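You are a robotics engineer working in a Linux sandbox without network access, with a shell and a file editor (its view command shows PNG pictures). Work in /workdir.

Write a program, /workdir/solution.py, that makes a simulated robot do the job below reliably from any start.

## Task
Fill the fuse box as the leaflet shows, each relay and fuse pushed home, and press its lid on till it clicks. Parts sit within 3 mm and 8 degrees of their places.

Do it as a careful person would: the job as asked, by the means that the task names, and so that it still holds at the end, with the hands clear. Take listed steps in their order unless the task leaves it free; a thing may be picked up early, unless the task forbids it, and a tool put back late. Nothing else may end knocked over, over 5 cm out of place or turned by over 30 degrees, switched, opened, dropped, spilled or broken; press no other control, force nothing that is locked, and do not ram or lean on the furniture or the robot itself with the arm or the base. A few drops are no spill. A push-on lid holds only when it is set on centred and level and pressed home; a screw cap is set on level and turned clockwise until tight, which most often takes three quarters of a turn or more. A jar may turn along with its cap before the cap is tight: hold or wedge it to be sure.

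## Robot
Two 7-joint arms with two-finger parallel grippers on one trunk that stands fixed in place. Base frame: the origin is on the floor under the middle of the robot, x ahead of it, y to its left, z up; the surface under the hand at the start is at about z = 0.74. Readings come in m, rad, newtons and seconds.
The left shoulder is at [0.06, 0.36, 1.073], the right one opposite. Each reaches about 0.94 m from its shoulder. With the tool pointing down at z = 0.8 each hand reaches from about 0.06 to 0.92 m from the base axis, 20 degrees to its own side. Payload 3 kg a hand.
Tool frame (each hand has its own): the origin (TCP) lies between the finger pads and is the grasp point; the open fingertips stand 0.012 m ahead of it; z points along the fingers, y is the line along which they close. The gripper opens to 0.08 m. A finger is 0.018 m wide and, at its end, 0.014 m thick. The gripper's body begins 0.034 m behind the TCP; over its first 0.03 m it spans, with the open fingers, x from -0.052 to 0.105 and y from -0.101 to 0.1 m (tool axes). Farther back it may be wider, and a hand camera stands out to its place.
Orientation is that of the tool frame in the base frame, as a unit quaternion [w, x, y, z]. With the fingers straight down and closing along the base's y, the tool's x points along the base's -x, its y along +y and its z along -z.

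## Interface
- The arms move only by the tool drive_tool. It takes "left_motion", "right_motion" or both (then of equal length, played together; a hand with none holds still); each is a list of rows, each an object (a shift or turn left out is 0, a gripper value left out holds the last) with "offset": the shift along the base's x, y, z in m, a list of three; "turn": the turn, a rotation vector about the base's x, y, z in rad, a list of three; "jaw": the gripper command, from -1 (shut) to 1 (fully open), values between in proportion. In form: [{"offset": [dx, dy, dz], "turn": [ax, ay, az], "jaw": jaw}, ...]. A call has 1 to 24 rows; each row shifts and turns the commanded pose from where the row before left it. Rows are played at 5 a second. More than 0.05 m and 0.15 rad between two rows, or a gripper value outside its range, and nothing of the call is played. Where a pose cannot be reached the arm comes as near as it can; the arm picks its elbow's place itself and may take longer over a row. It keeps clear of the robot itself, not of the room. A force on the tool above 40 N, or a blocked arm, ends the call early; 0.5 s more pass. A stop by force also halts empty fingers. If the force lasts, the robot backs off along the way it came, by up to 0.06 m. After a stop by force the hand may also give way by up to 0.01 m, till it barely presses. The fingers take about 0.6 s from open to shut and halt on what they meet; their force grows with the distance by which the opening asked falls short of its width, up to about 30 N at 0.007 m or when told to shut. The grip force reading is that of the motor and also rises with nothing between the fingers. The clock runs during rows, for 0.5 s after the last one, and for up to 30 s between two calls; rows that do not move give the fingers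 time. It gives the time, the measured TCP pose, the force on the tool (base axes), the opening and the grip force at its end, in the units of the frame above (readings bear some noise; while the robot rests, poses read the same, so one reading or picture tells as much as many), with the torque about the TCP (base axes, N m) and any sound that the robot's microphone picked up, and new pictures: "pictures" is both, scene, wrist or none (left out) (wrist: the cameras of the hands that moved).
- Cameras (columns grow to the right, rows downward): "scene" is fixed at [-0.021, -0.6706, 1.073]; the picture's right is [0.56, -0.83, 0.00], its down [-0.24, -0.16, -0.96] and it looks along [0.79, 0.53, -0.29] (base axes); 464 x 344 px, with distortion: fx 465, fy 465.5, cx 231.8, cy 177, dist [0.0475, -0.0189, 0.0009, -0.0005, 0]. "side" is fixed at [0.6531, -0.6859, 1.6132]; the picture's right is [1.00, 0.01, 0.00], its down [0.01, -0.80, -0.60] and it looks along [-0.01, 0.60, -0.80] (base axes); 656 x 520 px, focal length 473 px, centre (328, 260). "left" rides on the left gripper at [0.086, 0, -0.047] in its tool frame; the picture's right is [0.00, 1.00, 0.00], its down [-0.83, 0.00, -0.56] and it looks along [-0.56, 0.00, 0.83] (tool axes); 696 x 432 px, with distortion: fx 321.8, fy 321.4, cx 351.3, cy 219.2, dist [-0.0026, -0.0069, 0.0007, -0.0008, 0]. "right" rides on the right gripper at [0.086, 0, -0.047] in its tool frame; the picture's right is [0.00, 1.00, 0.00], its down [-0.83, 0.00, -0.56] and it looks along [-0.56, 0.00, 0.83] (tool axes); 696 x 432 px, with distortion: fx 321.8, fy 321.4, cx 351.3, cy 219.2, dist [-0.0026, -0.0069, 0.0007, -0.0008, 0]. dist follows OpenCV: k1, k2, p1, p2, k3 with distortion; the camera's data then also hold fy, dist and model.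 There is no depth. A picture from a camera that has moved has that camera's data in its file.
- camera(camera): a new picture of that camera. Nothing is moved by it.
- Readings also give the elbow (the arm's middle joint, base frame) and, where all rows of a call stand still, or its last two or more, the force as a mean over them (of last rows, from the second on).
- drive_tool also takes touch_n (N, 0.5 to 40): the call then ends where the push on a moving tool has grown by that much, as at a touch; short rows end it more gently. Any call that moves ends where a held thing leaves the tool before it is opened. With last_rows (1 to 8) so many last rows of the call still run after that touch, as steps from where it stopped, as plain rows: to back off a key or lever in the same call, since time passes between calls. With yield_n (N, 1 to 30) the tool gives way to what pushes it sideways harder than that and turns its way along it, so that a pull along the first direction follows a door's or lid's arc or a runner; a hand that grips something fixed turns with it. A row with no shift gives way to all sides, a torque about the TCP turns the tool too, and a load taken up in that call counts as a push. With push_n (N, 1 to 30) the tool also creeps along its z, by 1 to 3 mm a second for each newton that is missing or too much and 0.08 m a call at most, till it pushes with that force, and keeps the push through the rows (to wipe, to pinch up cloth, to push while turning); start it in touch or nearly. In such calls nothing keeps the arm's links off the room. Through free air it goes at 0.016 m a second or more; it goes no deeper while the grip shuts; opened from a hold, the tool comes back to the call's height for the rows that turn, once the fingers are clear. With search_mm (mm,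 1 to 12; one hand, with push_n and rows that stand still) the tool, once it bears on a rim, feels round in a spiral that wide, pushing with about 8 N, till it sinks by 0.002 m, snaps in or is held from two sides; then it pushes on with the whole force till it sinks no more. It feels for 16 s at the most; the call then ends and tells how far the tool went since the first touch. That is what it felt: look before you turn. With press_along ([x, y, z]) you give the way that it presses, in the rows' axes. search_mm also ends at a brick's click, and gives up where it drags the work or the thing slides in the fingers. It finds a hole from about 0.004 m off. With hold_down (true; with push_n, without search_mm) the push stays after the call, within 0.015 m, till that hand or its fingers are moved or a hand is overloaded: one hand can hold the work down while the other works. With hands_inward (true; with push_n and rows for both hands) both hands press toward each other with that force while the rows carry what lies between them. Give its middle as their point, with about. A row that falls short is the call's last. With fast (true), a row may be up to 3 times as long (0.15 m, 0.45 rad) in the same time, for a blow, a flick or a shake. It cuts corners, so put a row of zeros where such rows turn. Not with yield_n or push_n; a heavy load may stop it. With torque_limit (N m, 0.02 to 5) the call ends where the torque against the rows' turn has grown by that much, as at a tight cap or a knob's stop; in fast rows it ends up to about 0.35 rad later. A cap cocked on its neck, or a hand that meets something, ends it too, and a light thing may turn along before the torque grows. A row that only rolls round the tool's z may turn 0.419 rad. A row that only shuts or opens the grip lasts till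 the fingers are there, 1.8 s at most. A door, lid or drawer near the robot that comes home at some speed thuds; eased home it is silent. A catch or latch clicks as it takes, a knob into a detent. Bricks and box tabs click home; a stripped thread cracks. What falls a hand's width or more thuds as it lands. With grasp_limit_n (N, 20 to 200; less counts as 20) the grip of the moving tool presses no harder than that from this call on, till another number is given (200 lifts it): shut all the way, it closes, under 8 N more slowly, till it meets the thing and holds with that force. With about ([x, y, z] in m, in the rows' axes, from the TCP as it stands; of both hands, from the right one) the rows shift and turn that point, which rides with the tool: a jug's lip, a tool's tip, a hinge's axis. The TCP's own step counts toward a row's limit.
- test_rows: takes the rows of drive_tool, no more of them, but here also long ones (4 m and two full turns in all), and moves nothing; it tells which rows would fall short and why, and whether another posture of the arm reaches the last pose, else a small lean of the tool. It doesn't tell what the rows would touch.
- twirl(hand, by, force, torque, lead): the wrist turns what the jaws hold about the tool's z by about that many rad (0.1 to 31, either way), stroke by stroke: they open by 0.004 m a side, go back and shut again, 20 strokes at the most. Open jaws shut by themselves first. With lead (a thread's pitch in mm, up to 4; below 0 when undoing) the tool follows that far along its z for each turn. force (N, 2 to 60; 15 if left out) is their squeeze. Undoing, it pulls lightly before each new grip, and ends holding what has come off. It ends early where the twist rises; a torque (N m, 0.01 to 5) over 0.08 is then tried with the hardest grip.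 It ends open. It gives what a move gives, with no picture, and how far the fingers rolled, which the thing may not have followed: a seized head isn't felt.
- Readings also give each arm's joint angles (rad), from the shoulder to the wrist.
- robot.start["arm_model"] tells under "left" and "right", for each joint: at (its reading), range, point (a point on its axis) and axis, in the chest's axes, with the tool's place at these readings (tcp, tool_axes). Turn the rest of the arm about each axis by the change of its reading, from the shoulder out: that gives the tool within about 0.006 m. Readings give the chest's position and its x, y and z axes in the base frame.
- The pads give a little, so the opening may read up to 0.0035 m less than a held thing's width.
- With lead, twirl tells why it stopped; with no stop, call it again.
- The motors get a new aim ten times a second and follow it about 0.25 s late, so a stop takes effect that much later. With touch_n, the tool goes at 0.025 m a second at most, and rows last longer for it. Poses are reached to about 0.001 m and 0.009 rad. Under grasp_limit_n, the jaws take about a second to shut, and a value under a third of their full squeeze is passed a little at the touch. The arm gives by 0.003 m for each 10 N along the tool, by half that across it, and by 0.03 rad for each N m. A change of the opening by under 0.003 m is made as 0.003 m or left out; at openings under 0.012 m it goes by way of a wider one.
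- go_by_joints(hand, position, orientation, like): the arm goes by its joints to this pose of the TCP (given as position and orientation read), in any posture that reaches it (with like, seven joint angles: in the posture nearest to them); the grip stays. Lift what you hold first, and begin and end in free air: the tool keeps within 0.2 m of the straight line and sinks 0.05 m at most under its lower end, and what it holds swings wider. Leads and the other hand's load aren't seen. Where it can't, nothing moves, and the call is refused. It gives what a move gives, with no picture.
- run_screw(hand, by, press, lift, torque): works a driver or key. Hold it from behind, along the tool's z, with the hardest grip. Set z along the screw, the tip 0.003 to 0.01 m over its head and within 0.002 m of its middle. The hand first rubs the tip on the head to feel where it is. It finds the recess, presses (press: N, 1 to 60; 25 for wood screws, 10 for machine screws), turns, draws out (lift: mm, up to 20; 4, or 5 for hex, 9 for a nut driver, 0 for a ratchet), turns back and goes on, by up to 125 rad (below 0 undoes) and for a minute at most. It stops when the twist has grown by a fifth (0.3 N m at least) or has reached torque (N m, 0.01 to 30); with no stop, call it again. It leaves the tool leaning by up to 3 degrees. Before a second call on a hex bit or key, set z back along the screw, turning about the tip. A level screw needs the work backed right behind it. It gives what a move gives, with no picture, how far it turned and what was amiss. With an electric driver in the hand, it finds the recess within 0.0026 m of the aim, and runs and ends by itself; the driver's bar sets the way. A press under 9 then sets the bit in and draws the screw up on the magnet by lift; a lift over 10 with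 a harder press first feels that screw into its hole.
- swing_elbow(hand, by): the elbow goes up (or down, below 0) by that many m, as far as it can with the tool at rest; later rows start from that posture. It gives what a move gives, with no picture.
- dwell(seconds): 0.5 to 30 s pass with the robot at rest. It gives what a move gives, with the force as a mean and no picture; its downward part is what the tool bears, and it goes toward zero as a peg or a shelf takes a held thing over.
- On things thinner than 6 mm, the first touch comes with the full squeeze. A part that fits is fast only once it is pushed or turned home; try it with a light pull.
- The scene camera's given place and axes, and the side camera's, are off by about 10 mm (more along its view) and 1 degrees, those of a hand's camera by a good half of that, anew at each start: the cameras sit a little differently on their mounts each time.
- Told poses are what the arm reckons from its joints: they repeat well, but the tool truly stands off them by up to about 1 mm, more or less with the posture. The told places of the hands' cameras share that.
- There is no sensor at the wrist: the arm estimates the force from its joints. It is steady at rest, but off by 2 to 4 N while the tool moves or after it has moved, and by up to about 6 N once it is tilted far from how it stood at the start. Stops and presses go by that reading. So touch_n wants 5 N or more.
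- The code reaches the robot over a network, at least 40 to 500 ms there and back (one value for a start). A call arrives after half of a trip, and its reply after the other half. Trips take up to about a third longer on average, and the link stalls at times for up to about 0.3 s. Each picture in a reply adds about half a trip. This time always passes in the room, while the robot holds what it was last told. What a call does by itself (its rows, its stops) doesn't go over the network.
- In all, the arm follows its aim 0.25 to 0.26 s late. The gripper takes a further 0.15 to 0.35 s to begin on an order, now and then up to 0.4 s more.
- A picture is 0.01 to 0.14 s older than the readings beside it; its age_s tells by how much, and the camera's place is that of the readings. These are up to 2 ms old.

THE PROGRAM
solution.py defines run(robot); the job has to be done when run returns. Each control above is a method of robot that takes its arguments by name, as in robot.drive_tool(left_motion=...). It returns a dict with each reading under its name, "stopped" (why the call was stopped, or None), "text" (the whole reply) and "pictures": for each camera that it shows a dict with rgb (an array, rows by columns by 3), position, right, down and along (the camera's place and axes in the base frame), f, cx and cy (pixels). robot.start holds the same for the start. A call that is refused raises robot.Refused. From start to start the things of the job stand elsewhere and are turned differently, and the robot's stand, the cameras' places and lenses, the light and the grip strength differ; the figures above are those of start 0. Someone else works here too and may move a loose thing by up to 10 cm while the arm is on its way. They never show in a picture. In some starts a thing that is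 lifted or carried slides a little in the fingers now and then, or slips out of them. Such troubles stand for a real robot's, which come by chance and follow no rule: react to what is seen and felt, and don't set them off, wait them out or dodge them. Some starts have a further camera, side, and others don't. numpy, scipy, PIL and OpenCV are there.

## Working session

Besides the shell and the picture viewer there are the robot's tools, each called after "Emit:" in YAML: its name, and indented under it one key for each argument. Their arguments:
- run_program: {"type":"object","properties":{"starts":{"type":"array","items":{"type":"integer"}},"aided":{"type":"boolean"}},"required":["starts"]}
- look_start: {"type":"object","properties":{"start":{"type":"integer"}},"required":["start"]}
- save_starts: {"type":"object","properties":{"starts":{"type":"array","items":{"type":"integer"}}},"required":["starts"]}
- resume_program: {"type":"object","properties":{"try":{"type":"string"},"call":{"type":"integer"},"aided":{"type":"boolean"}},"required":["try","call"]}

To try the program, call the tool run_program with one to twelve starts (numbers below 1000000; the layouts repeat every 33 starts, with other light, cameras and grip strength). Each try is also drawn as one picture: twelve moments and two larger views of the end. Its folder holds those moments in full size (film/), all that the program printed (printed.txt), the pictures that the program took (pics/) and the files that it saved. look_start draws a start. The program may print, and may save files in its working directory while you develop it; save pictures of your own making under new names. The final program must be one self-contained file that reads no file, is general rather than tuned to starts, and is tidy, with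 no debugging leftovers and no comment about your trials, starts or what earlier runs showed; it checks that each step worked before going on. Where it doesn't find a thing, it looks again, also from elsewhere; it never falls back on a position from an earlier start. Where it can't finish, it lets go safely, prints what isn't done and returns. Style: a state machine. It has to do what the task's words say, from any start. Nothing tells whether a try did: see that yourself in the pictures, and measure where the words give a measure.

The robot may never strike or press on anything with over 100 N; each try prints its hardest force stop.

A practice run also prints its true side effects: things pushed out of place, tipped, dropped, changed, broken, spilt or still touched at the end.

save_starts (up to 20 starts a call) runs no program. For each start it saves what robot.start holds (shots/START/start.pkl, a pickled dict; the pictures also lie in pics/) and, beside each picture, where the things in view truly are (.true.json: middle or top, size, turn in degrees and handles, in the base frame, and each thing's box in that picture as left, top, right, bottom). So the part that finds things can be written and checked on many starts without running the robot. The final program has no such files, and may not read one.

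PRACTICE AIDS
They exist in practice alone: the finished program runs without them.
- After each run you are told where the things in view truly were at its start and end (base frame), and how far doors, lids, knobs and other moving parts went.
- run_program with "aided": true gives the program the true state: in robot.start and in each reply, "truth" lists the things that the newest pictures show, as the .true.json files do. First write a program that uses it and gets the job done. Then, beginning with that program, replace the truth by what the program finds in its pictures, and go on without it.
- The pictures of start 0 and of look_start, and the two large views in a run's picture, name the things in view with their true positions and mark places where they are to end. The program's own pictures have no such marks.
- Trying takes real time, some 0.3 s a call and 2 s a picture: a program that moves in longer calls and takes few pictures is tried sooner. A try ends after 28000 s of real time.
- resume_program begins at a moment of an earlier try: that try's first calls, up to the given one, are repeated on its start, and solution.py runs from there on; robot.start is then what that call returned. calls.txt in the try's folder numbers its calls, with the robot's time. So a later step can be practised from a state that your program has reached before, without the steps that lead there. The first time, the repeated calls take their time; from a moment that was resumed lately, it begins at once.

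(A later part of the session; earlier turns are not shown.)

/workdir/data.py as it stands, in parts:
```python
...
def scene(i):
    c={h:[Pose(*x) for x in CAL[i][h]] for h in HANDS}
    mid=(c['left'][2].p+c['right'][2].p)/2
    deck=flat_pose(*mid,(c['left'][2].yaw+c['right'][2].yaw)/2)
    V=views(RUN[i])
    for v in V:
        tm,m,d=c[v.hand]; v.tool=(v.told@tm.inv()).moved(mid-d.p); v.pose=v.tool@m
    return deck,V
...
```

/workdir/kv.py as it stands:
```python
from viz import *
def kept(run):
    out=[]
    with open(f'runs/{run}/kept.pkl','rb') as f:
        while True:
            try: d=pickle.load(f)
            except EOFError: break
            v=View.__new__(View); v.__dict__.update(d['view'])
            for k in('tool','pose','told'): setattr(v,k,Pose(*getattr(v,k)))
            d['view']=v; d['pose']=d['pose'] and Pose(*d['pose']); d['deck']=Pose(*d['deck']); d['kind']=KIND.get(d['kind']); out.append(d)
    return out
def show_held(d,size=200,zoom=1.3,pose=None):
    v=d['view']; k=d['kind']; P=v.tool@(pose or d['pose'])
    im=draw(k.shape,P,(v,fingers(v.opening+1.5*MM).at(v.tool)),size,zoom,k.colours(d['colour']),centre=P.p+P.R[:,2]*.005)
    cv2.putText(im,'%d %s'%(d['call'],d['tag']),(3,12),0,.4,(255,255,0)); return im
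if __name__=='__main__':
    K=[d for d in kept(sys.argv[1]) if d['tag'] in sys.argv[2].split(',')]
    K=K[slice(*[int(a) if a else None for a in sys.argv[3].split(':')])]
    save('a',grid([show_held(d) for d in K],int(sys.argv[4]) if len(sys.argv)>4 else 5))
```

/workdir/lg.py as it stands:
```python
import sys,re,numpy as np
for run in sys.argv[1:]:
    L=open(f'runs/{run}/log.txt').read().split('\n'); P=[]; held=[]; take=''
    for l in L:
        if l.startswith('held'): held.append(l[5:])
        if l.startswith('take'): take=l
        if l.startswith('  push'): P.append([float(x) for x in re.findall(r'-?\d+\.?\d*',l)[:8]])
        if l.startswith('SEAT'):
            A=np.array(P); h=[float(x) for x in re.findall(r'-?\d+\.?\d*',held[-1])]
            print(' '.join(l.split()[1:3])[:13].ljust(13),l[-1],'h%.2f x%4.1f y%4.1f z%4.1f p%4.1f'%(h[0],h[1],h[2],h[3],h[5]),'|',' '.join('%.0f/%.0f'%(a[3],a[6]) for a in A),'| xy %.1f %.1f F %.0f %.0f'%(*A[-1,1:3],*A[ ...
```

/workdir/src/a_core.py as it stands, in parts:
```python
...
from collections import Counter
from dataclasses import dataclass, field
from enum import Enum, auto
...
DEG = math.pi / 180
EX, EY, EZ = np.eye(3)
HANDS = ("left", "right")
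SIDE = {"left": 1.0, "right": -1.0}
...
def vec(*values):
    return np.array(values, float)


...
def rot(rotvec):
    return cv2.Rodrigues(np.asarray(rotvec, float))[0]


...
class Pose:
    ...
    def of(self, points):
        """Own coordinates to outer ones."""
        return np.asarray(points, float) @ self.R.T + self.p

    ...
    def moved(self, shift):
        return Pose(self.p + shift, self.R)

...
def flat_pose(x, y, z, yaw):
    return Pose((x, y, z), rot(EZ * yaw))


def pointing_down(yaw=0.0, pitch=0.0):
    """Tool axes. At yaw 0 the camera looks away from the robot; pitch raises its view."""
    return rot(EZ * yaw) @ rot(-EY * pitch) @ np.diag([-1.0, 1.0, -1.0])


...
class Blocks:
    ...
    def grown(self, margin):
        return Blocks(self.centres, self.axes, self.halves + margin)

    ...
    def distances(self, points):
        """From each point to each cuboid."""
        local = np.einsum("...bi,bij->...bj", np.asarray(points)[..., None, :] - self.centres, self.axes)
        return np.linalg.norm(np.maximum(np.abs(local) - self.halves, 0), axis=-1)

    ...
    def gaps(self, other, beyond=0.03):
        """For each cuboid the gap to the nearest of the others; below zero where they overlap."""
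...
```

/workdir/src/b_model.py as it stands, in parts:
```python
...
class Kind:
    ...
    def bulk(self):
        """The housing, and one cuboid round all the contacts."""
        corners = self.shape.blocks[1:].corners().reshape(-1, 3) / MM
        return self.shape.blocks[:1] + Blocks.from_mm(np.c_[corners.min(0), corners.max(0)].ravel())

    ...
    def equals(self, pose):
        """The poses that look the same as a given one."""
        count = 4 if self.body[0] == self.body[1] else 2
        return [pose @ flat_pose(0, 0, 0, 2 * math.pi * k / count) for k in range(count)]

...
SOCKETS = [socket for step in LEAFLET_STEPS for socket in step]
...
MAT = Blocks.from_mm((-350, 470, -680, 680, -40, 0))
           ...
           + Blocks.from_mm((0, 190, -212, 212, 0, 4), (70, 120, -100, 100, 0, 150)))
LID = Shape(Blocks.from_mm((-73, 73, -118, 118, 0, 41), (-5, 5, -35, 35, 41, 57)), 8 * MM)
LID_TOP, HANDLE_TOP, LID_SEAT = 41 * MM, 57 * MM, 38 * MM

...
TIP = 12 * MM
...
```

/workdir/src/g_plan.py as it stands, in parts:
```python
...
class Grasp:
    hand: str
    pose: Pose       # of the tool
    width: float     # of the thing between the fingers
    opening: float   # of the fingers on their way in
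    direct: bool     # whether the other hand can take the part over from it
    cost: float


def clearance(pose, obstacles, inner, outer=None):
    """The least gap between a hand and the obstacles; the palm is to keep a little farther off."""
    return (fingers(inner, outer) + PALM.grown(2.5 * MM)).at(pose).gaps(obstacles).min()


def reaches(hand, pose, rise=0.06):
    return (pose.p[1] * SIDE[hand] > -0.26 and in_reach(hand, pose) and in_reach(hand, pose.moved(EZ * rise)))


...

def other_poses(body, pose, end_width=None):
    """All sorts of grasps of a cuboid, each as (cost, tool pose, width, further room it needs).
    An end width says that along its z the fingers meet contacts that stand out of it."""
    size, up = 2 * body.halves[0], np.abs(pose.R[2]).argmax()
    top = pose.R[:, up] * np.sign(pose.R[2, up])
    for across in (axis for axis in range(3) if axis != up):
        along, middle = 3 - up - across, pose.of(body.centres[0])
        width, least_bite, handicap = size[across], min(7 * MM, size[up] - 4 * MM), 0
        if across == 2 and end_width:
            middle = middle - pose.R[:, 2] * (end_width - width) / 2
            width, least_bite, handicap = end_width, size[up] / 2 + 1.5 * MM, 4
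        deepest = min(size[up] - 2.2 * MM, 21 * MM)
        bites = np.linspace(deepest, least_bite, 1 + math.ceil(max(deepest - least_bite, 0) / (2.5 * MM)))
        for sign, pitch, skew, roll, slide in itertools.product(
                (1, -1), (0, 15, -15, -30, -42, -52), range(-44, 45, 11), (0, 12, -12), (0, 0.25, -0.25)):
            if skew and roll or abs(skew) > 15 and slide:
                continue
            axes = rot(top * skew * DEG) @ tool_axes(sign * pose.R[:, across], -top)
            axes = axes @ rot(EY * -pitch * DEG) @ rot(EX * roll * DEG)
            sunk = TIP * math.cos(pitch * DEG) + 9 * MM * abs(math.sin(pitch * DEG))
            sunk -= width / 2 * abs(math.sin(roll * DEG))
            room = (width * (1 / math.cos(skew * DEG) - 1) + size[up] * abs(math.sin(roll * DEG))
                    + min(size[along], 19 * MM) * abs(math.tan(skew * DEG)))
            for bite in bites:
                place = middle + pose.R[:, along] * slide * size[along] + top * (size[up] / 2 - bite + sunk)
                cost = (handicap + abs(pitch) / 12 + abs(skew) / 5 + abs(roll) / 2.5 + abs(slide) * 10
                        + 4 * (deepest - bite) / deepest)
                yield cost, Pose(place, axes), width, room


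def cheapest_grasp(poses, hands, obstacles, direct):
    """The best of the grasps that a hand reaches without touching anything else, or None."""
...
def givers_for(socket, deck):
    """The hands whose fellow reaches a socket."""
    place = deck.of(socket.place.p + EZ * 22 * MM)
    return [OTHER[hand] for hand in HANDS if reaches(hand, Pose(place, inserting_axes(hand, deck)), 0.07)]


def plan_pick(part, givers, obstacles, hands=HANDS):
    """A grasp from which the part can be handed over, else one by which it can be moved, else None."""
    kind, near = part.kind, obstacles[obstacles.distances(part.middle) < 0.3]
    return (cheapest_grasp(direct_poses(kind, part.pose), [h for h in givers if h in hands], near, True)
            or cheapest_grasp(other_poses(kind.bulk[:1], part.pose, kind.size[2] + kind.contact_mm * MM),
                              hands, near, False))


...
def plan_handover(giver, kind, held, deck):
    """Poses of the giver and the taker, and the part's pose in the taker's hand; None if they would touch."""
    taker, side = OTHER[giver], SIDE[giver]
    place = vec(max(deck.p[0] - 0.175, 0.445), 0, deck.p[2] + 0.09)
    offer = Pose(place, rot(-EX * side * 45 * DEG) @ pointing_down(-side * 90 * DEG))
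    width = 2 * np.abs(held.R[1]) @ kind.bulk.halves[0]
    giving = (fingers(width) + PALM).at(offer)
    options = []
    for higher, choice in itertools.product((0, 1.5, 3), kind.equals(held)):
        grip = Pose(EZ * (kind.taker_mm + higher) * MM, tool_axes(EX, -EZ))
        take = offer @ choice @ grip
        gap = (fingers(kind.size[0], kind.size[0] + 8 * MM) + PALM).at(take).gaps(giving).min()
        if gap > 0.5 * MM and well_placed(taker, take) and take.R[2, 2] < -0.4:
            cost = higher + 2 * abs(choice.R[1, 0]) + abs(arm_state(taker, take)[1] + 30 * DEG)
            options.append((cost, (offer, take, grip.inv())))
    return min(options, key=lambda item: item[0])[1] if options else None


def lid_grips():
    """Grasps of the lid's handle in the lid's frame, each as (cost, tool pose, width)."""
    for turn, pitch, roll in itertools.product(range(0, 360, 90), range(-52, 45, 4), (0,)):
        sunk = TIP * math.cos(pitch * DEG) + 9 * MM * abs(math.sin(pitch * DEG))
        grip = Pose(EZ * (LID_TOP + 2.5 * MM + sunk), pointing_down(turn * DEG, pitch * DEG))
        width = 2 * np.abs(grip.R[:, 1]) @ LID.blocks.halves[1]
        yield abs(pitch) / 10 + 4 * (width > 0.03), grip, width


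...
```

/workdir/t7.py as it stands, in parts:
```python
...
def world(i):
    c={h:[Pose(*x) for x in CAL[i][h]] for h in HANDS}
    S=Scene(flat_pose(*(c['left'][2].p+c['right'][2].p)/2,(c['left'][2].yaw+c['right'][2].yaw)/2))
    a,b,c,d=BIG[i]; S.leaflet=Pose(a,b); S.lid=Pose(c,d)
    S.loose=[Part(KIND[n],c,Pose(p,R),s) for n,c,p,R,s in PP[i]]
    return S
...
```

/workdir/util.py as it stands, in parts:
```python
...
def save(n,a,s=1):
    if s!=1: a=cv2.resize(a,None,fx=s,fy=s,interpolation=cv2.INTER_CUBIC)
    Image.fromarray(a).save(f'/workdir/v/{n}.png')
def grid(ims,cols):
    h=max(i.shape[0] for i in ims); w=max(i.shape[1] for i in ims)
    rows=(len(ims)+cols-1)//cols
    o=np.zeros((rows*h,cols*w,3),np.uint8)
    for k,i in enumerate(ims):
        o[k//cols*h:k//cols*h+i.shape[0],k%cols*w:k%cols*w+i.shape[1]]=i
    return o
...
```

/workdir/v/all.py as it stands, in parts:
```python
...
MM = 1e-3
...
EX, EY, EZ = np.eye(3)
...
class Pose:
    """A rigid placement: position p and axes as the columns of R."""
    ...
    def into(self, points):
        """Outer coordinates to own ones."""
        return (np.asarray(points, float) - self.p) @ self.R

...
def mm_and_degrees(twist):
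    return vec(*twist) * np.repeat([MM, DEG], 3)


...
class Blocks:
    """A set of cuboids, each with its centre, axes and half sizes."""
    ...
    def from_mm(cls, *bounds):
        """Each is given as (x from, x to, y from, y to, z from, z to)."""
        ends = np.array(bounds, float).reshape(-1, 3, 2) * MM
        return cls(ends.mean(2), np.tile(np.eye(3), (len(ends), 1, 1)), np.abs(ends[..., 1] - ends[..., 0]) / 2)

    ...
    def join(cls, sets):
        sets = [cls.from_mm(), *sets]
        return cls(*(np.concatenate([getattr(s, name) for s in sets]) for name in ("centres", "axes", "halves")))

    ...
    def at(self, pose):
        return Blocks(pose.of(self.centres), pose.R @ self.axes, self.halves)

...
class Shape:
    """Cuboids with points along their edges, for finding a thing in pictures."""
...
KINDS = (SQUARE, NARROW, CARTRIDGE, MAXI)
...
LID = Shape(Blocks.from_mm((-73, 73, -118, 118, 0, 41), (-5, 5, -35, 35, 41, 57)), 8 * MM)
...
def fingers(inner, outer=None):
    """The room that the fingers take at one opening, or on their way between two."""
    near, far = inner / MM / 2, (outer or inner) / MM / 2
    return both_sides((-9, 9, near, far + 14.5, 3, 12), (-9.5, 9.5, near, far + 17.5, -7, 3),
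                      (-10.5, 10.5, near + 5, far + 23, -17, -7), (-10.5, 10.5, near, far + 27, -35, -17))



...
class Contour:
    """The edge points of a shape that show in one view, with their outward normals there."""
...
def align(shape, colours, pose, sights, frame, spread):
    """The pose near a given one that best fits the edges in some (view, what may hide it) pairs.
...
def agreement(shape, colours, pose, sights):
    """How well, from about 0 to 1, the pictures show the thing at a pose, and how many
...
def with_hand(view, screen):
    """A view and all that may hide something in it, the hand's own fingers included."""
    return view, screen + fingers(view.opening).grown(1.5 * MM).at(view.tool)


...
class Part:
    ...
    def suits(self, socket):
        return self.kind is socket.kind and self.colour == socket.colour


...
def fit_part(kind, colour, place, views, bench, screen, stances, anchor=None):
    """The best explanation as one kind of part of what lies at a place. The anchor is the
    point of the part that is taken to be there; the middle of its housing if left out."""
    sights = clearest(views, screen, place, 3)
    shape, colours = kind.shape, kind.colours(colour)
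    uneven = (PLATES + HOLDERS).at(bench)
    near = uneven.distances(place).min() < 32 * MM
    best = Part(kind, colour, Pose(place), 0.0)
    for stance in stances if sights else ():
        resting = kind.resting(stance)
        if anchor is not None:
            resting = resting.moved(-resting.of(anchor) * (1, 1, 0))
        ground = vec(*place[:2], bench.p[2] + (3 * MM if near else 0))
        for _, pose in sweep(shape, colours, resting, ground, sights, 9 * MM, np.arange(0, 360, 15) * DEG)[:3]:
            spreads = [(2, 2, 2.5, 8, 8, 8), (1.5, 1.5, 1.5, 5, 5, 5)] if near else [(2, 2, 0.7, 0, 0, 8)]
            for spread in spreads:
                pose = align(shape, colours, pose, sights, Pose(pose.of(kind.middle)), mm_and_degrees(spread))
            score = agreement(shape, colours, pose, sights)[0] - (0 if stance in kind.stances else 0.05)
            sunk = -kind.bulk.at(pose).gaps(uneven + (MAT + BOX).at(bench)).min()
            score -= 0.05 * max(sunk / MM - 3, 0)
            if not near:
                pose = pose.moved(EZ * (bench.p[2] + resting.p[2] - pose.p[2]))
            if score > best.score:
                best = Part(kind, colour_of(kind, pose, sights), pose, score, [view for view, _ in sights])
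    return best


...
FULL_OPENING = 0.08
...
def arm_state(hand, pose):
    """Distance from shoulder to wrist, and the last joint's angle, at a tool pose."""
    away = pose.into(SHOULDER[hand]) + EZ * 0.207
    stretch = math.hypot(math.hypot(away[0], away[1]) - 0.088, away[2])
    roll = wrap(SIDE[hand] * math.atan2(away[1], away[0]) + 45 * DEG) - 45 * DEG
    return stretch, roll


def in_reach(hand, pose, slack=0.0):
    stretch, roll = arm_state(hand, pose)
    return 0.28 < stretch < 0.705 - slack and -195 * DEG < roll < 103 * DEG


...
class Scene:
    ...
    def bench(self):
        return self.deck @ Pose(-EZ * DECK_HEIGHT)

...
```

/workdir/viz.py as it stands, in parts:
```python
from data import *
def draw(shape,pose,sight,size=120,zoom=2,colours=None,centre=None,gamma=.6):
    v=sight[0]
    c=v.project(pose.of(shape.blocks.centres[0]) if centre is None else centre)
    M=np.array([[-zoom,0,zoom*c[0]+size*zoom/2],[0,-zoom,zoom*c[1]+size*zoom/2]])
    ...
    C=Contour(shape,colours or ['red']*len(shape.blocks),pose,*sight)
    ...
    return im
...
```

```bash
cd /workdir && export OMP_NUM_THREADS=1 && cat > t15.py <<'E'
from kv import *
ims=[]
for run in sys.argv[1:]:
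    for d in [d for d in kept(run) if d['tag']=='lid'][-7:]:
        v=d['view']; im=v.rgb.copy()
        C=Contour(LID,['smoke']*2,d['pose'],v,fingers(v.opening+1.5*MM).at(v.tool))
        for p in C.pixels: cv2.circle(im,tuple((p*8).astype(int)),12,(255,0,255),-1,cv2.LINE_AA,3)
        ims.append(cv2.resize(up(im),None,fx=.62,fy=.62,interpolation=cv2.INTER_AREA))
    ims=ims[:-7]+[ims[-7:][k] for k in (0,1,2,3,5,6)]
save('a',grid(ims,3))
E
python t15.py 013_start5 013_start18
```

```text
(no output)
```

View /workdir/v/a.png

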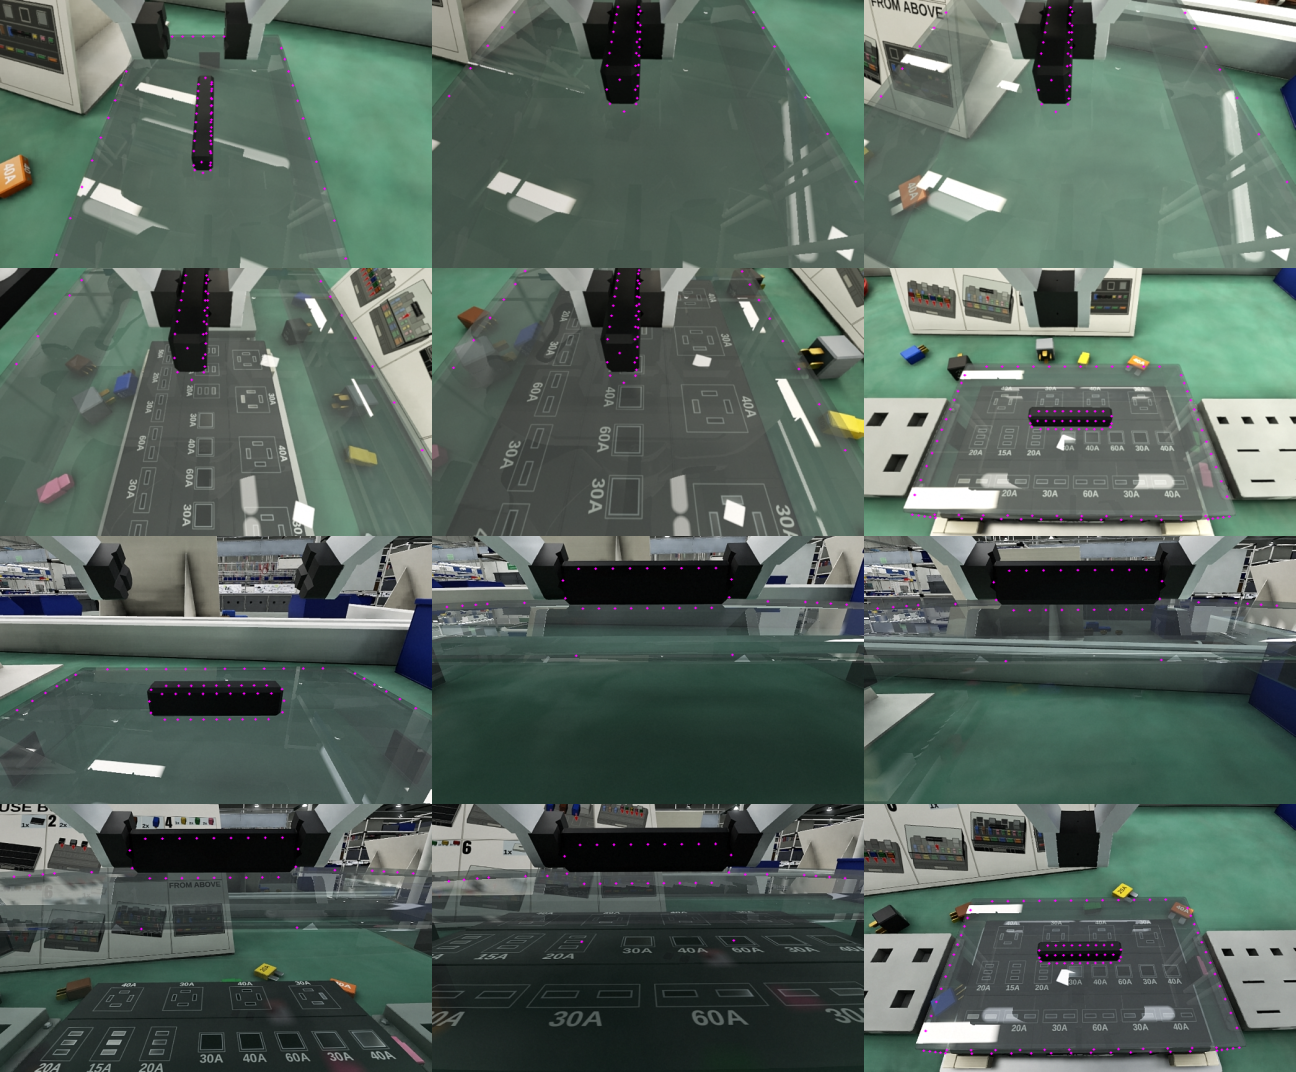

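```bash
cd /workdir && export OMP_NUM_THREADS=1 OPENBLAS_NUM_THREADS=1 && grep -h "^descend" runs/013_start*/log.txt | cut -c1-150; cat > t16.py <<'E'
from kv import *
D=[[d for d in kept('013_start%d'%s) if d['tag']=='lid'] for s in (5,9,18,28)]
for top,ht,hx,hy in [(41,57,73,118),(44,60,73,118),(43,60,73,118),(45,60,73,118),(44,61,73,118),(44,60,72,117),(44,60,71,116),(44,60,74,119),(42,60,72,117),(46,60,71,116)]:
    L=Shape(Blocks.from_mm((-hx,hx,-hy,hy,0,top),(-5,5,-35,35,top,ht)),8*MM); out=[]
    for K in D:
        V=[d['view'] for d in K[-9:-6]]; sights=[with_hand(v,Blocks.join([])) for v in V]
        p=K[-7]['pose']; p=Pose((*p.p[:2],K[0]['deck'].p[2]-.05),p.R)
        q=align(L,['smoke']*2,p,sights,Pose(p.p),mm_and_degrees((2,2,.01,0,0,1)))
        out.append('%.3f %s'%(agreement(L,['smoke']*2,q,sights)[0],((q.p-p.p)[:2]/MM).round(1)))
    print(top,ht,hx,hy,out)
E
python t16.py; python lg.py 012_start28 | cut -c1-200
```

```text
descend [-0.522 1.6 -0.724] [-0.861 0.968 -3.1] None
descend [-0.920 2.4 -1.6] [-1.010 2.2 -4.0] None
descend [0.421 1.195 0.044] [0.511 1.397 -1.156] None
descend [-3.8 0.289 -1.8] [-3.7 -0.305 -6.2] stopped in row 8 (right hand): the force on the tool changed by as much as was asked; the commanded pose 
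41 57 73 118 ['0.575 [ 0. -0.]', '0.492 [1.1 0.2]', '0.439 [0.8 0.2]', '0.435 [ 0.5 -0.1]']
44 60 73 118 ['0.570 [ 0.3 -0. ]', '0.603 [-0.2  0.2]', '0.440 [0.  0.5]', '0.464 [-0.3  0.2]']
43 60 73 118 ['0.590 [0.3 0.1]', '0.572 [0.1 0.1]', '0.431 [-0.  0.]', '0.470 [-0.4  0.3]']
45 60 73 118 ['0.532 [ 0.4 -0.2]', '0.557 [-0.5  0.8]', '0.422 [-1.3 -0.2]', '0.431 [-0.7  0.7]']
44 61 73 118 ['0.570 [ 0.3 -0. ]', '0.613 [-0.1  0.2]', '0.451 [0.1 0.5]', '0.465 [-0.3  0.2]']
44 60 72 117 ['0.580 [-0.8  0.2]', '0.593 [-0.6 -0.5]', '0.437 [-1.  -0.1]', '0.470 [-1.1 -0. ]']
44 60 71 116 ['0.474 [-2.   0.8]', '0.519 [ 0.7 -0.9]', '0.392 [-1.3 -1.2]', '0.454 [ 0.1 -1.1]']
44 60 74 119 ['0.430 [ 1.5 -0.8]', '0.551 [0.1 1.1]', '0.360 [0.5 1.6]', '0.374 [1.2 0.5]']
42 60 72 117 ['0.543 [-0.7 -0.6]', '0.467 [2.3 1.3]', '0.400 [-0.1 -0.7]', '0.440 [ 1.2 -1. ]']
46 60 71 116 ['0.535 [-1.6  0.1]', '0.514 [-2.4 -0.3]', '0.443 [-2.3 -0.3]', '0.470 [-1.5 -0.6]']
black square  1 h0.68 x-2.2 y 0.2 z 0.7 p 1.6 | 12/2 11/8 11/13 11/17 11/22 11/26 0/16 | xy -0.1 3.5 F 1 4
grey square   1 h0.71 x 0.6 y-0.1 z 3.1 p-0.4 | 11/1 10/3 7/4 5/6 5/9 3/14 -0/13 | xy -1.0 2.7 F -3 0
black square  1 h0.80 x-2.1 y-0.2 z 2.4 p-3.1 | 12/0 10/1 10/6 10/10 10/15 10/19 10/25 -0/14 -1/17 | xy 1.3 -2.7 F -2 -1
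grey square   1 h0.68 x-0.9 y-0.0 z 1.2 p-2.2 | 12/1 9/4 8/7 7/9 5/12 5/16 1/12 | xy 0.7 -0.2 F -2 1
blue narrow   1 h0.77 x 2.3 y 0.0 z-2.8 p-2.7 | 13/2 11/2 10/8 7/8 6/12 6/15 1/13 | xy 0.5 -0.3 F -2 -1
brown narrow  1 h0.73 x-2.9 y-0.2 z 2.9 p 5.2 | 14/2 10/2 9/4 8/7 6/9 5/14 4/18 -0/14 | xy 0.8 0.8 F -4 -2
blue narrow   1 h0.78 x 2.3 y 0.2 z-1.9 p-1.5 | 12/2 11/6 8/7 7/11 6/15 3/13 2/15 | xy 1.2 -0.4 F -5 4
pink cartridg 1 h0.75 x 2.0 y-0.1 z-0.1 p 3.1 | 9/1 8/4 8/10 5/11 4/15 0/14 | xy 0.9 -2.0 F -6 -4
green cartrid 0 h0.69 x 0.8 y 0.1 z-0.1 p-0.3 | 10/7 10/13 10/18 10/24 9/29 9/34 | xy 3.0 -1.5 F -8 7
yellow cartri 1 h0.64 x-0.8 y 0.3 z 0.5 p-2.7 | 8/3 6/8 6/12 4/13 -0/9 | xy 0.9 -1.7 F -4 2
pink cartridg 1 h0.76 x 0.6 y-0.2 z-0.6 p-2.6 | 9/-0 7/4 6/8 5/11 4/14 -1/13 | xy -1.3 1.0 F -4 -1
green cartrid 1 h0.68 x-0.7 y 0.1 z 0.3 p-1.4 | 7/2 5/5 5/9 3/12 2/15 -2/15 | xy 1.2 1.0 F -7 4
red maxi      1 h0.80 x-0.5 y 0.1 z-0.6 p 1.5 | 12/0 11/5 9/7 6/7 5/12 2/8 0/14 | xy 1.1 2.5 F -3 4
yellow maxi   0 h0.67 x 1.7 y 0.1 z-2.2 p 4.0 | 15/7 14/13 14/18 14/24 14/28 13/33 | xy 1.8 0.9 F -8 4
green maxi    1 h0.66 x 0.5 y-0.3 z-1.9 p-0.2 | 13/-0 11/3 10/6 7/7 6/12 5/16 0/14 | xy 0.5 0.5 F -3 -2
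```

```bash
cd /workdir && export OMP_NUM_THREADS=1 OPENBLAS_NUM_THREADS=1 && python - <<'E'
def sub(f,*pairs):
    s=open(f).read()
    for a,b in pairs:
        assert s.count(a)==1,(f,a,s.count(a)); s=s.replace(a,b)
    open(f,'w').write(s)
sub('src/b_model.py',
 ("LID = Shape(Blocks.from_mm((-73, 73, -118, 118, 0, 41), (-5, 5, -35, 35, 41, 57)), 8 * MM)\nLID_TOP, HANDLE_TOP, LID_SEAT = 41 * MM, 57 * MM, 38 * MM",
  "LID = Shape(Blocks.from_mm((-73, 73, -118, 118, 0, 43.5), (-5, 5, -35, 35, 43.5, 60.5)), 8 * MM)\nLID_TOP, HANDLE_TOP, LID_SEAT = 43.5 * MM, 60.5 * MM, 40.8 * MM"))
s=open('src/g_plan.py').read()
s=s[:s.index("def lid_grips")]+'''def pressing_poses(spot):
    """Tool poses at which the shut fingertips rest on a spot, the upright ones first."""
    for pitch, yaw in itertools.product((0, -20, 15, -40), range(0, 360, 15)):
        axes = pointing_down(yaw * DEG, pitch * DEG)
        yield Pose(spot - axes @ vec(9 * MM * np.sign(pitch), 0, TIP), axes)


def plan_drag(blocks, moves, obstacles, eased, hands):
    """How shut fingertips, pressed on a thing, draw it to where it can be grasped; or None.
    The moves are (spot, shift, turn), the best first; eased tells whether a motion is of use."""
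    standing = obstacles[obstacles.halves.max(1) < MAT.halves.max()]
    now = min(blocks.gaps(standing).min(), 2 * MM)
    for rub, (spot, shift, turn) in itertools.product((1 * MM, 5 * MM), moves):
        steps = [flat_pose(*spot + shift * t, turn * t) @ Pose(-spot) for t in np.linspace(0, 1, 7)]
        if any(blocks.at(step).gaps(standing).min() < now - rub for step in steps) or not eased(steps[-1]):
            continue
        for pose, hand in itertools.product(pressing_poses(spot), hands):
            if (all(reaches(hand, step @ pose, slack=0.015) for step in steps)
                    and all(clearance(step @ pose, obstacles, 0) > 2 * MM for step in steps)):
                return Grasp(hand, pose, 0, 0, False, 20 + np.linalg.norm(shift) / 0.01, steps[-1] @ pose)
    return None


def plan_part_drag(part, obstacles, hands):
    near = obstacles[obstacles.distances(part.middle) < 0.45]
    roomy = near.grown(np.where(near.halves[:, 2:] < 0.004, 0, 4 * MM) * (1, 1, 0))
    up = np.abs(part.pose.R[2]).argmax()
    spot = part.middle + part.pose.R[:, up] * np.sign(part.pose.R[2, up]) * part.kind.size[up] / 2
    moves = [(spot, rot(EZ * heading * DEG)[0] * far, turn * DEG) for far, turn, heading in itertools.product(
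        (0.015, 0.035, 0.06, 0.09, 0.13), (0, 40, -40), range(0, 360, 30))]

    def eased(motion):
        return plan_pick(replace(part, pose=motion @ part.pose), HANDS, roomy, dearest=4)

    return plan_drag(part.bulk, moves, near, eased, hands)


def plan_lid_grasp(lid, scene):
    """A grasp of the lid's handle, which ends at the tool pose that seats the lid on the box; or None."""
    obstacles = scene.obstacles(lid=False)
    choices = itertools.product(range(0, 360, 90), range(-36, 25, 4))
    for turn, pitch in sorted(choices, key=lambda c: abs(c[1]) + 40 * (c[0] % 180 == 0)):
        sunk = TIP * math.cos(pitch * DEG) + 9 * MM * abs(math.sin(pitch * DEG))
        grip = Pose(EZ * (LID_TOP + 3 * MM + sunk), pointing_down(turn * DEG, pitch * DEG))
        width = 2 * np.abs(grip.R[:, 1]) @ LID.blocks.halves[1]
        take, opening = lid @ grip, min(width + 20 * MM, FULL_OPENING)
        for hand, half_turn in itertools.product(HANDS, (0, math.pi)):
            give = scene.bench @ flat_pose(0, 0, LID_SEAT, half_turn) @ grip
            if (reaches(hand, take, 0.1, 0.015) and reaches(hand, give, 0.07, 0.015)
                    and clearance(take, obstacles + LID.blocks[:1].at(lid), width, opening) > 2 * MM
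                    and clearance(give, obstacles, width, opening) > 5 * MM):
                return Grasp(hand, take, width, opening, True, 0, give)
    return None


def plan_lid_drag(scene):
    lid, moves = scene.lid, []
    for far, heading in itertools.product((0.03, 0.05, 0.075, 0.1, 0.13, 0.16), range(0, 360, 15)):
        way = rot(EZ * heading * DEG)[0]
        inset = np.min((LID.blocks.halves[0, :2] - 22 * MM) / np.maximum(np.abs(way[:2]), 1e-6))
        moves.append((lid.of(way * inset + EZ * LID_TOP), lid.R @ way * far, 0))

    def eased(motion):
        return plan_lid_grasp(Pose(0.8 * motion.p) @ lid, scene) and plan_lid_grasp(motion @ lid, scene)

    return plan_drag(LID.blocks.at(lid), moves, scene.obstacles(lid=False), eased, HANDS)
'''
open('src/g_plan.py','w').write(s)
sub('src/a_core.py',("import dataclass, field","import dataclass, field, replace"))
sub('src/g_plan.py',
 ("    cost: float\n","    cost: float\n    end: Pose = None  # of the tool, once a thing is dragged clear or the lid is on\n"),
 ("""def reaches(hand, pose, rise=0.06):
    return (pose.p[1] * SIDE[hand] > -0.26 and in_reach(hand, pose) and in_reach(hand, pose.moved(EZ * rise)))""",
  """def reaches(hand, pose, rise=0.06, slack=0.0):
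    return pose.p[1] * SIDE[hand] > -0.26 and all(in_reach(hand, pose.moved(EZ * up), slack) for up in (0, rise))"""),
 ('''def other_poses(body, pose, end_width=None):
    """All sorts of grasps of a cuboid, each as (cost, tool pose, width, further room it needs).
    An end width says that along its z the fingers meet contacts that stand out of it."""
    size, up = 2 * body.halves[0], np.abs(pose.R[2]).argmax()''','''def other_poses(kind, pose, dearest):
    """All sorts of grasps of a part, each as (cost, tool pose, width, further room it needs)."""
    size, up = kind.size, np.abs(pose.R[2]).argmax()'''),
 ("pose.of(body.centres[0])","pose.of(kind.middle)"),
 ("""        if across == 2 and end_width:
            middle = middle - pose.R[:, 2] * (end_width - width) / 2
            width, least_bite, handicap = end_width, size[up] / 2 + 1.5 * MM, 4""","""        if across == 2:
            middle = middle - pose.R[:, 2] * kind.contact_mm * MM / 2
            width, least_bite, handicap = width + kind.contact_mm * MM, size[up] / 2 + 1.5 * MM, 4"""),
 ("""            if skew and roll or abs(skew) > 15 and slide:
""","""            cost = handicap + abs(pitch) / 12 + abs(skew) / 5 + abs(roll) / 2.5 + abs(slide) * 10
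            if skew and roll or abs(skew) > 15 and slide or cost > dearest:
"""),
 ("""                cost = (handicap + abs(pitch) / 12 + abs(skew) / 5 + abs(roll) / 2.5 + abs(slide) * 10
                        + 4 * (deepest - bite) / deepest)
                yield cost, Pose(place, axes), width, room""","""                yield cost + 4 * (deepest - bite) / deepest, Pose(place, axes), width, room"""),
 ("def plan_pick(part, givers, obstacles, hands=HANDS):","def plan_pick(part, givers, obstacles, hands=HANDS, dearest=20):"),
 ("""cheapest_grasp(other_poses(kind.bulk[:1], part.pose, kind.size[2] + kind.contact_mm * MM),
                              hands, near, False))""","cheapest_grasp(other_poses(kind, part.pose, dearest), hands, near, False))"),
 ("itertools.product((0, 1.5, 3), kind.equals(held))","itertools.product((0, 1.5, 3, 4.5), kind.equals(held))"))
E
cat > t17.py <<'E'
from t7 import *
def one(i):
    S=world(i); t0=time.time(); out=[]; nd=0
    for so in SOCKETS:
        gv=givers_for(so,S.deck)
        ps=[p for p in S.loose if p.suits(so)]
        opts=[(plan_pick(p,gv,S.obstacles(p),dearest=DEAR),p) for p in ps]
        if not any(o[0] for o in opts): opts=[(plan_part_drag(p,S.obstacles(p),HANDS),p) for p in ps]
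        g,p=min(opts,key=lambda o:1e9 if o[0] is None else o[0].cost+(0 if o[0].direct else 100))
        xy=tuple(((p.middle-S.deck.p)[:2]/MM).round().astype(int).tolist())
        if g is None: out.append('NONE %s%s %s'%(p.kind.name[:3],xy,bool(plan_pick(p,gv,S.obstacles(p)))))
        elif g.end: out.append('drag %s%s %s p%.0f'%(p.kind.name[:3],xy,((g.end.p-g.pose.p)[:2]/MM).round().astype(int).tolist(),math.asin(g.pose.R[2,0])/DEG))
        elif g.direct: nd+=1
        elif g.cost>9: out.append('%s %.0f'%(p.kind.name[:3],g.cost))
        S.loose.remove(p); S.seated[so]=Part(p.kind,p.colour,S.deck@so.place,1)
    g=plan_lid_grasp(S.lid,S) or plan_lid_drag(S)
    out.append('LID '+('NONE' if not g else 'w%.0f p%.0f'%(g.width/MM,math.asin(g.pose.R[2,0])/DEG) if g.width else 'drag %s'%((g.end.p-g.pose.p)[:2]/MM).round()))
    print(i,'d',nd,'%.0fs'%(time.time()-t0),'; '.join(out),flush=True)
DEAR=int(sys.argv[1])
from multiprocessing import Pool
Pool(2).map(one,[int(a) for a in sys.argv[2:]] or range(33),1)
E
time python t17.py 8
```

```text
0 d 7 5s drag squ(153, 64) [-14, -3] p20; drag max(-56, -156) [-15, 0] p0; LID drag [-42. -28.]
2 d 9 1s LID w70 p-8
1 d 5 7s drag car(-29, -151) [-35, 0] p0; LID drag [-68. -33.]
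3 d 9 1s max 9; LID w10 p-8
5 d 6 3s drag car(-31, -148) [-113, -65] p0; LID w10 p0
6 d 5 8s drag squ(142, 11) [15, 0] p0; drag car(57, -150) [60, 0] p0; LID w10 p24
7 d 7 4s car 10; car 12; LID w10 p4
8 d 5 3s car 12; drag max(170, -164) [-13, -7] p20; LID drag [-15. -26.]
9 d 8 2s drag nar(-70, 291) [-13, -8] p0; drag max(133, -431) [-13, 8] p0; LID drag [-73. -15.]
4 d 9 20s NONE car(-6, -154) False; NONE max(148, -90) False; NONE max(116, -74) False; LID drag [ 19. -24.]
10 d 8 7s drag squ(115, 115) [0, 15] p-15; NONE max(136, 35) False; max 9; LID NONE
11 d 5 10s NONE car(248, -151) False; LID w70 p-8
12 d 6 3s drag car(27, -345) [17, -30] p20; LID w10 p0
13 d 8 1s drag max(-71, -154) [-15, 0] p0; LID w10 p-4
15 d 8 6s NONE max(83, -160) False; LID w10 p12
16 d 6 4s drag car(-12, -150) [-90, 0] p0; LID w10 p-24
14 d 5 12s drag car(-71, -178) [-15, 0] p0; NONE car(256, -145) False; drag car(108, -40) [8, 17] p-15; LID w70 p-8
17 d 4 8s NONE car(174, -142) False; max 9; NONE max(144, 65) False; LID w70 p-12
19 d 8 2s max 10; LID w10 p-8
18 d 7 9s NONE car(125, -18) False; LID drag [-18. -24.]
20 d 6 2s drag max(172, -185) [15, 0] p0; LID w10 p8
21 d 6 2s LID drag [-75.  -4.]
23 d 9 1s LID w10 p-8
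24 d 7 1s car 13; LID drag [-26. -15.]
22 d 5 7s NONE car(104, -86) False; max 9; LID drag [-75.  -5.]
25 d 4 14s NONE car(128, -11) False; drag max(132, -40) [0, -35] p0; LID w10 p8
27 d 9 1s LID w10 p20
28 d 7 1s LID w70 p-24
26 d 6 17s NONE car(120, -83) True; LID w70 p-16
30 d 10 1s LID w10 p12
29 d 8 6s NONE max(232, -149) False; LID w10 p0
31 d 5 4s drag car(91, -277) [7, 13] p0; LID w10 p0
32 d 7 4s drag car(-7, -359) [13, -8] p0; NONE max(280, -146) False; LID w70 p0
real	1m27.451s
user	2m52.723s
sys	0m0.116s
```

```bash
cd /workdir && export OMP_NUM_THREADS=1 OPENBLAS_NUM_THREADS=1 && cat > t18.py <<'E'
from t7 import *
C=[(4,-6,-154),(4,148,-90),(4,116,-74),(10,136,35),(11,248,-151),(15,83,-160),(14,256,-145),(17,144,65),(17,174,-142),(18,125,-18),(22,104,-86),(25,128,-11),(26,120,-83),(29,232,-149),(32,280,-146)]
def one(c):
    i,x,y=c; S=world(i); part=min(S.loose,key=lambda p:np.linalg.norm((p.middle-S.deck.p)[:2]/MM-(x,y))); out=[c,S.deck.p[0].round(3),'leaf',(S.bench.into(S.leaflet.p)[:2]/MM).round()]
    for full in (0,1):
        if full:
            S.seated={so:Part(so.kind,so.colour,S.deck@so.place,1) for so in SOCKETS if KINDS.index(so.kind)<KINDS.index(part.kind)}
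            S.loose=[p for p in S.loose if KINDS.index(p.kind)>=KINDS.index(part.kind)]
        O=S.obstacles(part); up=np.abs(part.pose.R[2]).argmax()
        spot = part.middle + part.pose.R[:, up] * np.sign(part.pose.R[2, up]) * part.kind.size[up] / 2
        PP_=list(pressing_poses(spot))
        n1=sum(any(reaches(h,p,slack=.015) for h in HANDS) for p in PP_); n2=sum(any(reaches(h,p,slack=.015) for h in HANDS) and clearance(p,O,0)>.002 for p in PP_)
        g=plan_pick(part,HANDS,O); d=plan_part_drag(part,O,HANDS)
        out+=['|',n1,n2,'pick',g and round(g.cost,1),'drag',d and ((d.end.p-d.pose.p)[:2]/MM).round()]
    print(*out,flush=True)
from multiprocessing import Pool
Pool(2).map(one,C,1)
E
time python t18.py
```

```text
(4, 148, -90) 0.635 leaf [216. 116.] | 52 6 pick None drag None | 52 2 pick None drag None
(4, -6, -154) 0.635 leaf [216. 116.] | 81 56 pick None drag None | 81 33 pick None drag None
(4, 116, -74) 0.635 leaf [216. 116.] | 60 12 pick 9.2 drag None | 60 2 pick None drag None
(10, 136, 35) 0.685 leaf [216. 140.] | 5 0 pick None drag None | 5 0 pick None drag None
(15, 83, -160) 0.586 leaf [244. 104.] | 83 17 pick None drag None | 83 8 pick None drag None
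(11, 248, -151) 0.586 leaf [196. 108.] | 23 0 pick None drag None | 23 0 pick None drag None
(14, 256, -145) 0.585 leaf [236. 100.] | 10 0 pick None drag None | 10 0 pick None drag None
(17, 144, 65) 0.685 leaf [212. 108.] | 11 0 pick None drag None | 11 0 pick None drag None
(17, 174, -142) 0.685 leaf [212. 108.] | 3 0 pick None drag None | 3 0 pick None drag None
(18, 125, -18) 0.685 leaf [196. 172.] | 20 1 pick None drag [  0. -15.] | 20 0 pick None drag None
(22, 104, -86) 0.685 leaf [236.  96.] | 17 0 pick None drag None | 17 0 pick None drag None
(25, 128, -11) 0.635 leaf [220.  96.] | 49 19 pick None drag [-13.   8.] | 49 0 pick None drag None
(29, 232, -149) 0.585 leaf [232. 104.] | 15 0 pick None drag None | 15 0 pick None drag None
(32, 280, -146) 0.585 leaf [240. 124.] | 3 0 pick None drag None | 3 0 pick None drag None
(26, 120, -83) 0.635 leaf [252.  36.] | 29 0 pick 5.2 drag None | 29 0 pick 11.4 drag None
real	1m14.959s
user	2m16.197s
sys	0m0.083s
```

```bash
cd /workdir && export OMP_NUM_THREADS=1 OPENBLAS_NUM_THREADS=1 && cat > t19.py <<'E'
from t7 import *
C=[(4,148,-90),(10,136,35),(11,248,-151),(14,256,-145),(17,144,65),(17,174,-142),(18,125,-18),(22,104,-86),(26,120,-83),(29,232,-149),(32,280,-146)]
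def one(c):
    i,x,y=c; S=world(i); part=min(S.loose,key=lambda p:np.linalg.norm((p.middle-S.deck.p)[:2]/MM-(x,y))); out=[c,part.middle[:2]]
    up=np.abs(part.pose.R[2]).argmax()
    spot = part.middle + part.pose.R[:, up] * np.sign(part.pose.R[2, up]) * part.kind.size[up] / 2
    for lid in (True,False):
      O=S.obstacles(part,lid=lid); O=O[O.distances(spot)<.3]
      for mode in ('shut','roll','open'):
        best=(9,)
        for yaw,pitch,roll,(op,sd) in itertools.product(range(0,360,10),range(-60,46,7),(0,) if mode=='shut' else (0,10,-10,20,-20),[(0,0)] if mode!='open' else [(.04,1),(.04,-1),(.08,1),(.08,-1)]):
            ax=pointing_down(yaw*DEG,pitch*DEG)@rot(EX*roll*DEG)
            yy=sd*(op/2+.007) if sd else 0
            tips=[vec(a*.009,yy+b*(.007 if sd else .014),TIP) for a in(0,1,-1) for b in (0,1,-1)]
            tip=min(tips,key=lambda t:round((ax@t)[2],5))
            P=Pose(spot-ax@tip,ax)
            for h in HANDS:
                st,ro=arm_state(h,P)
                if st<min(best[0],.73) and -200*DEG<ro<108*DEG and clearance(P,O,op)>.001: best=(round(st,3),h[0],yaw,pitch,roll,op)
        out.append(best)
      out.append('\n      ')
    print(*out[:-1],flush=True)
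from multiprocessing import Pool
Pool(2).map(one,C,1)
E
time python t19.py
```

```text
(4, 148, -90) [ 0.783 -0.14 ] (0.632, 'r', 150, -25, 0, 0) (0.632, 'r', 150, -25, 0, 0) (0.621, 'r', 140, -11, 0, 0.08) 
       (0.632, 'r', 150, -25, 0, 0) (0.605, 'r', 170, -25, 20, 0) (0.582, 'r', 190, -39, -10, 0.08)
(10, 136, 35) [ 0.821 -0.016] (0.707, 'r', 200, -18, 0, 0) (0.693, 'r', 170, -18, 20, 0) (0.674, 'r', 200, -32, 0, 0.08) 
       (0.707, 'r', 200, -18, 0, 0) (0.693, 'r', 170, -18, 20, 0) (0.674, 'r', 200, -32, 0, 0.08)
(11, 248, -151) [ 0.834 -0.251] (9,) (9,) (0.636, 'r', 80, 31, 0, 0.08) 
       (0.654, 'r', 60, 31, 0, 0) (0.638, 'r', 220, -53, 20, 0) (0.587, 'r', 220, -60, 10, 0.08)
(14, 256, -145) [ 0.841 -0.145] (9,) (9,) (0.638, 'r', 250, -39, 0, 0.08) 
       (9,) (0.634, 'r', 190, -53, -10, 0) (0.612, 'r', 220, -60, 10, 0.08)
(17, 174, -142) [ 0.859 -0.092] (0.695, 'r', 150, -46, 0, 0) (0.674, 'r', 200, -39, -20, 0) (0.669, 'r', 180, -46, -20, 0.04) 
       (0.669, 'r', 190, -46, 0, 0) (0.667, 'r', 190, -46, -10, 0) (0.647, 'r', 180, -53, -10, 0.08)
(17, 144, 65) [0.828 0.115] (0.662, 'l', 160, -25, 0, 0) (0.661, 'l', 180, -25, -10, 0) (0.651, 'l', 160, -32, 0, 0.04) 
       (0.662, 'l', 160, -25, 0, 0) (0.661, 'l', 180, -25, -10, 0) (0.651, 'l', 160, -32, 0, 0.04)
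(18, 125, -18) [ 0.811 -0.118] (0.68, 'r', 190, -11, 0, 0) (0.664, 'r', 170, -11, 20, 0) (0.647, 'r', 210, -25, -10, 0.08) 
       (0.68, 'r', 190, -11, 0, 0) (0.664, 'r', 170, -11, 20, 0) (0.647, 'r', 210, -25, -10, 0.08)
(22, 104, -86) [ 0.79  -0.036] (0.69, 'r', 210, -11, 0, 0) (0.67, 'r', 170, -11, 20, 0) (0.661, 'r', 190, -18, 0, 0.08) 
       (0.69, 'r', 210, -11, 0, 0) (0.67, 'r', 170, -11, 20, 0) (0.661, 'r', 190, -18, 0, 0.08)
(29, 232, -149) [ 0.817 -0.098] (0.699, 'r', 270, -32, 0, 0) (0.64, 'r', 180, -39, -10, 0) (0.624, 'r', 200, -46, -20, 0.04) 
       (0.63, 'r', 180, -53, 0, 0) (0.626, 'r', 190, -53, -10, 0) (0.609, 'r', 180, -53, -10, 0.08)
(26, 120, -83) [0.755 0.018] (0.665, 'r', 40, 17, 0, 0) (0.65, 'l', 180, -11, -20, 0) (0.621, 'r', 190, -32, 0, 0.08) 
       (0.665, 'r', 40, 17, 0, 0) (0.65, 'l', 180, -11, -20, 0) (0.621, 'r', 190, -32, 0, 0.08)
(32, 280, -146) [ 0.865 -0.096] (0.687, 'r', 240, -53, 0, 0) (0.674, 'r', 180, -53, 20, 0) (0.655, 'r', 240, -53, 0, 0.08) 
       (0.687, 'r', 240, -53, 0, 0) (0.674, 'r', 180, -53, 20, 0) (0.655, 'r', 240, -53, 0, 0.08)
real	0m23.921s
user	0m44.508s
sys	0m0.092s
```

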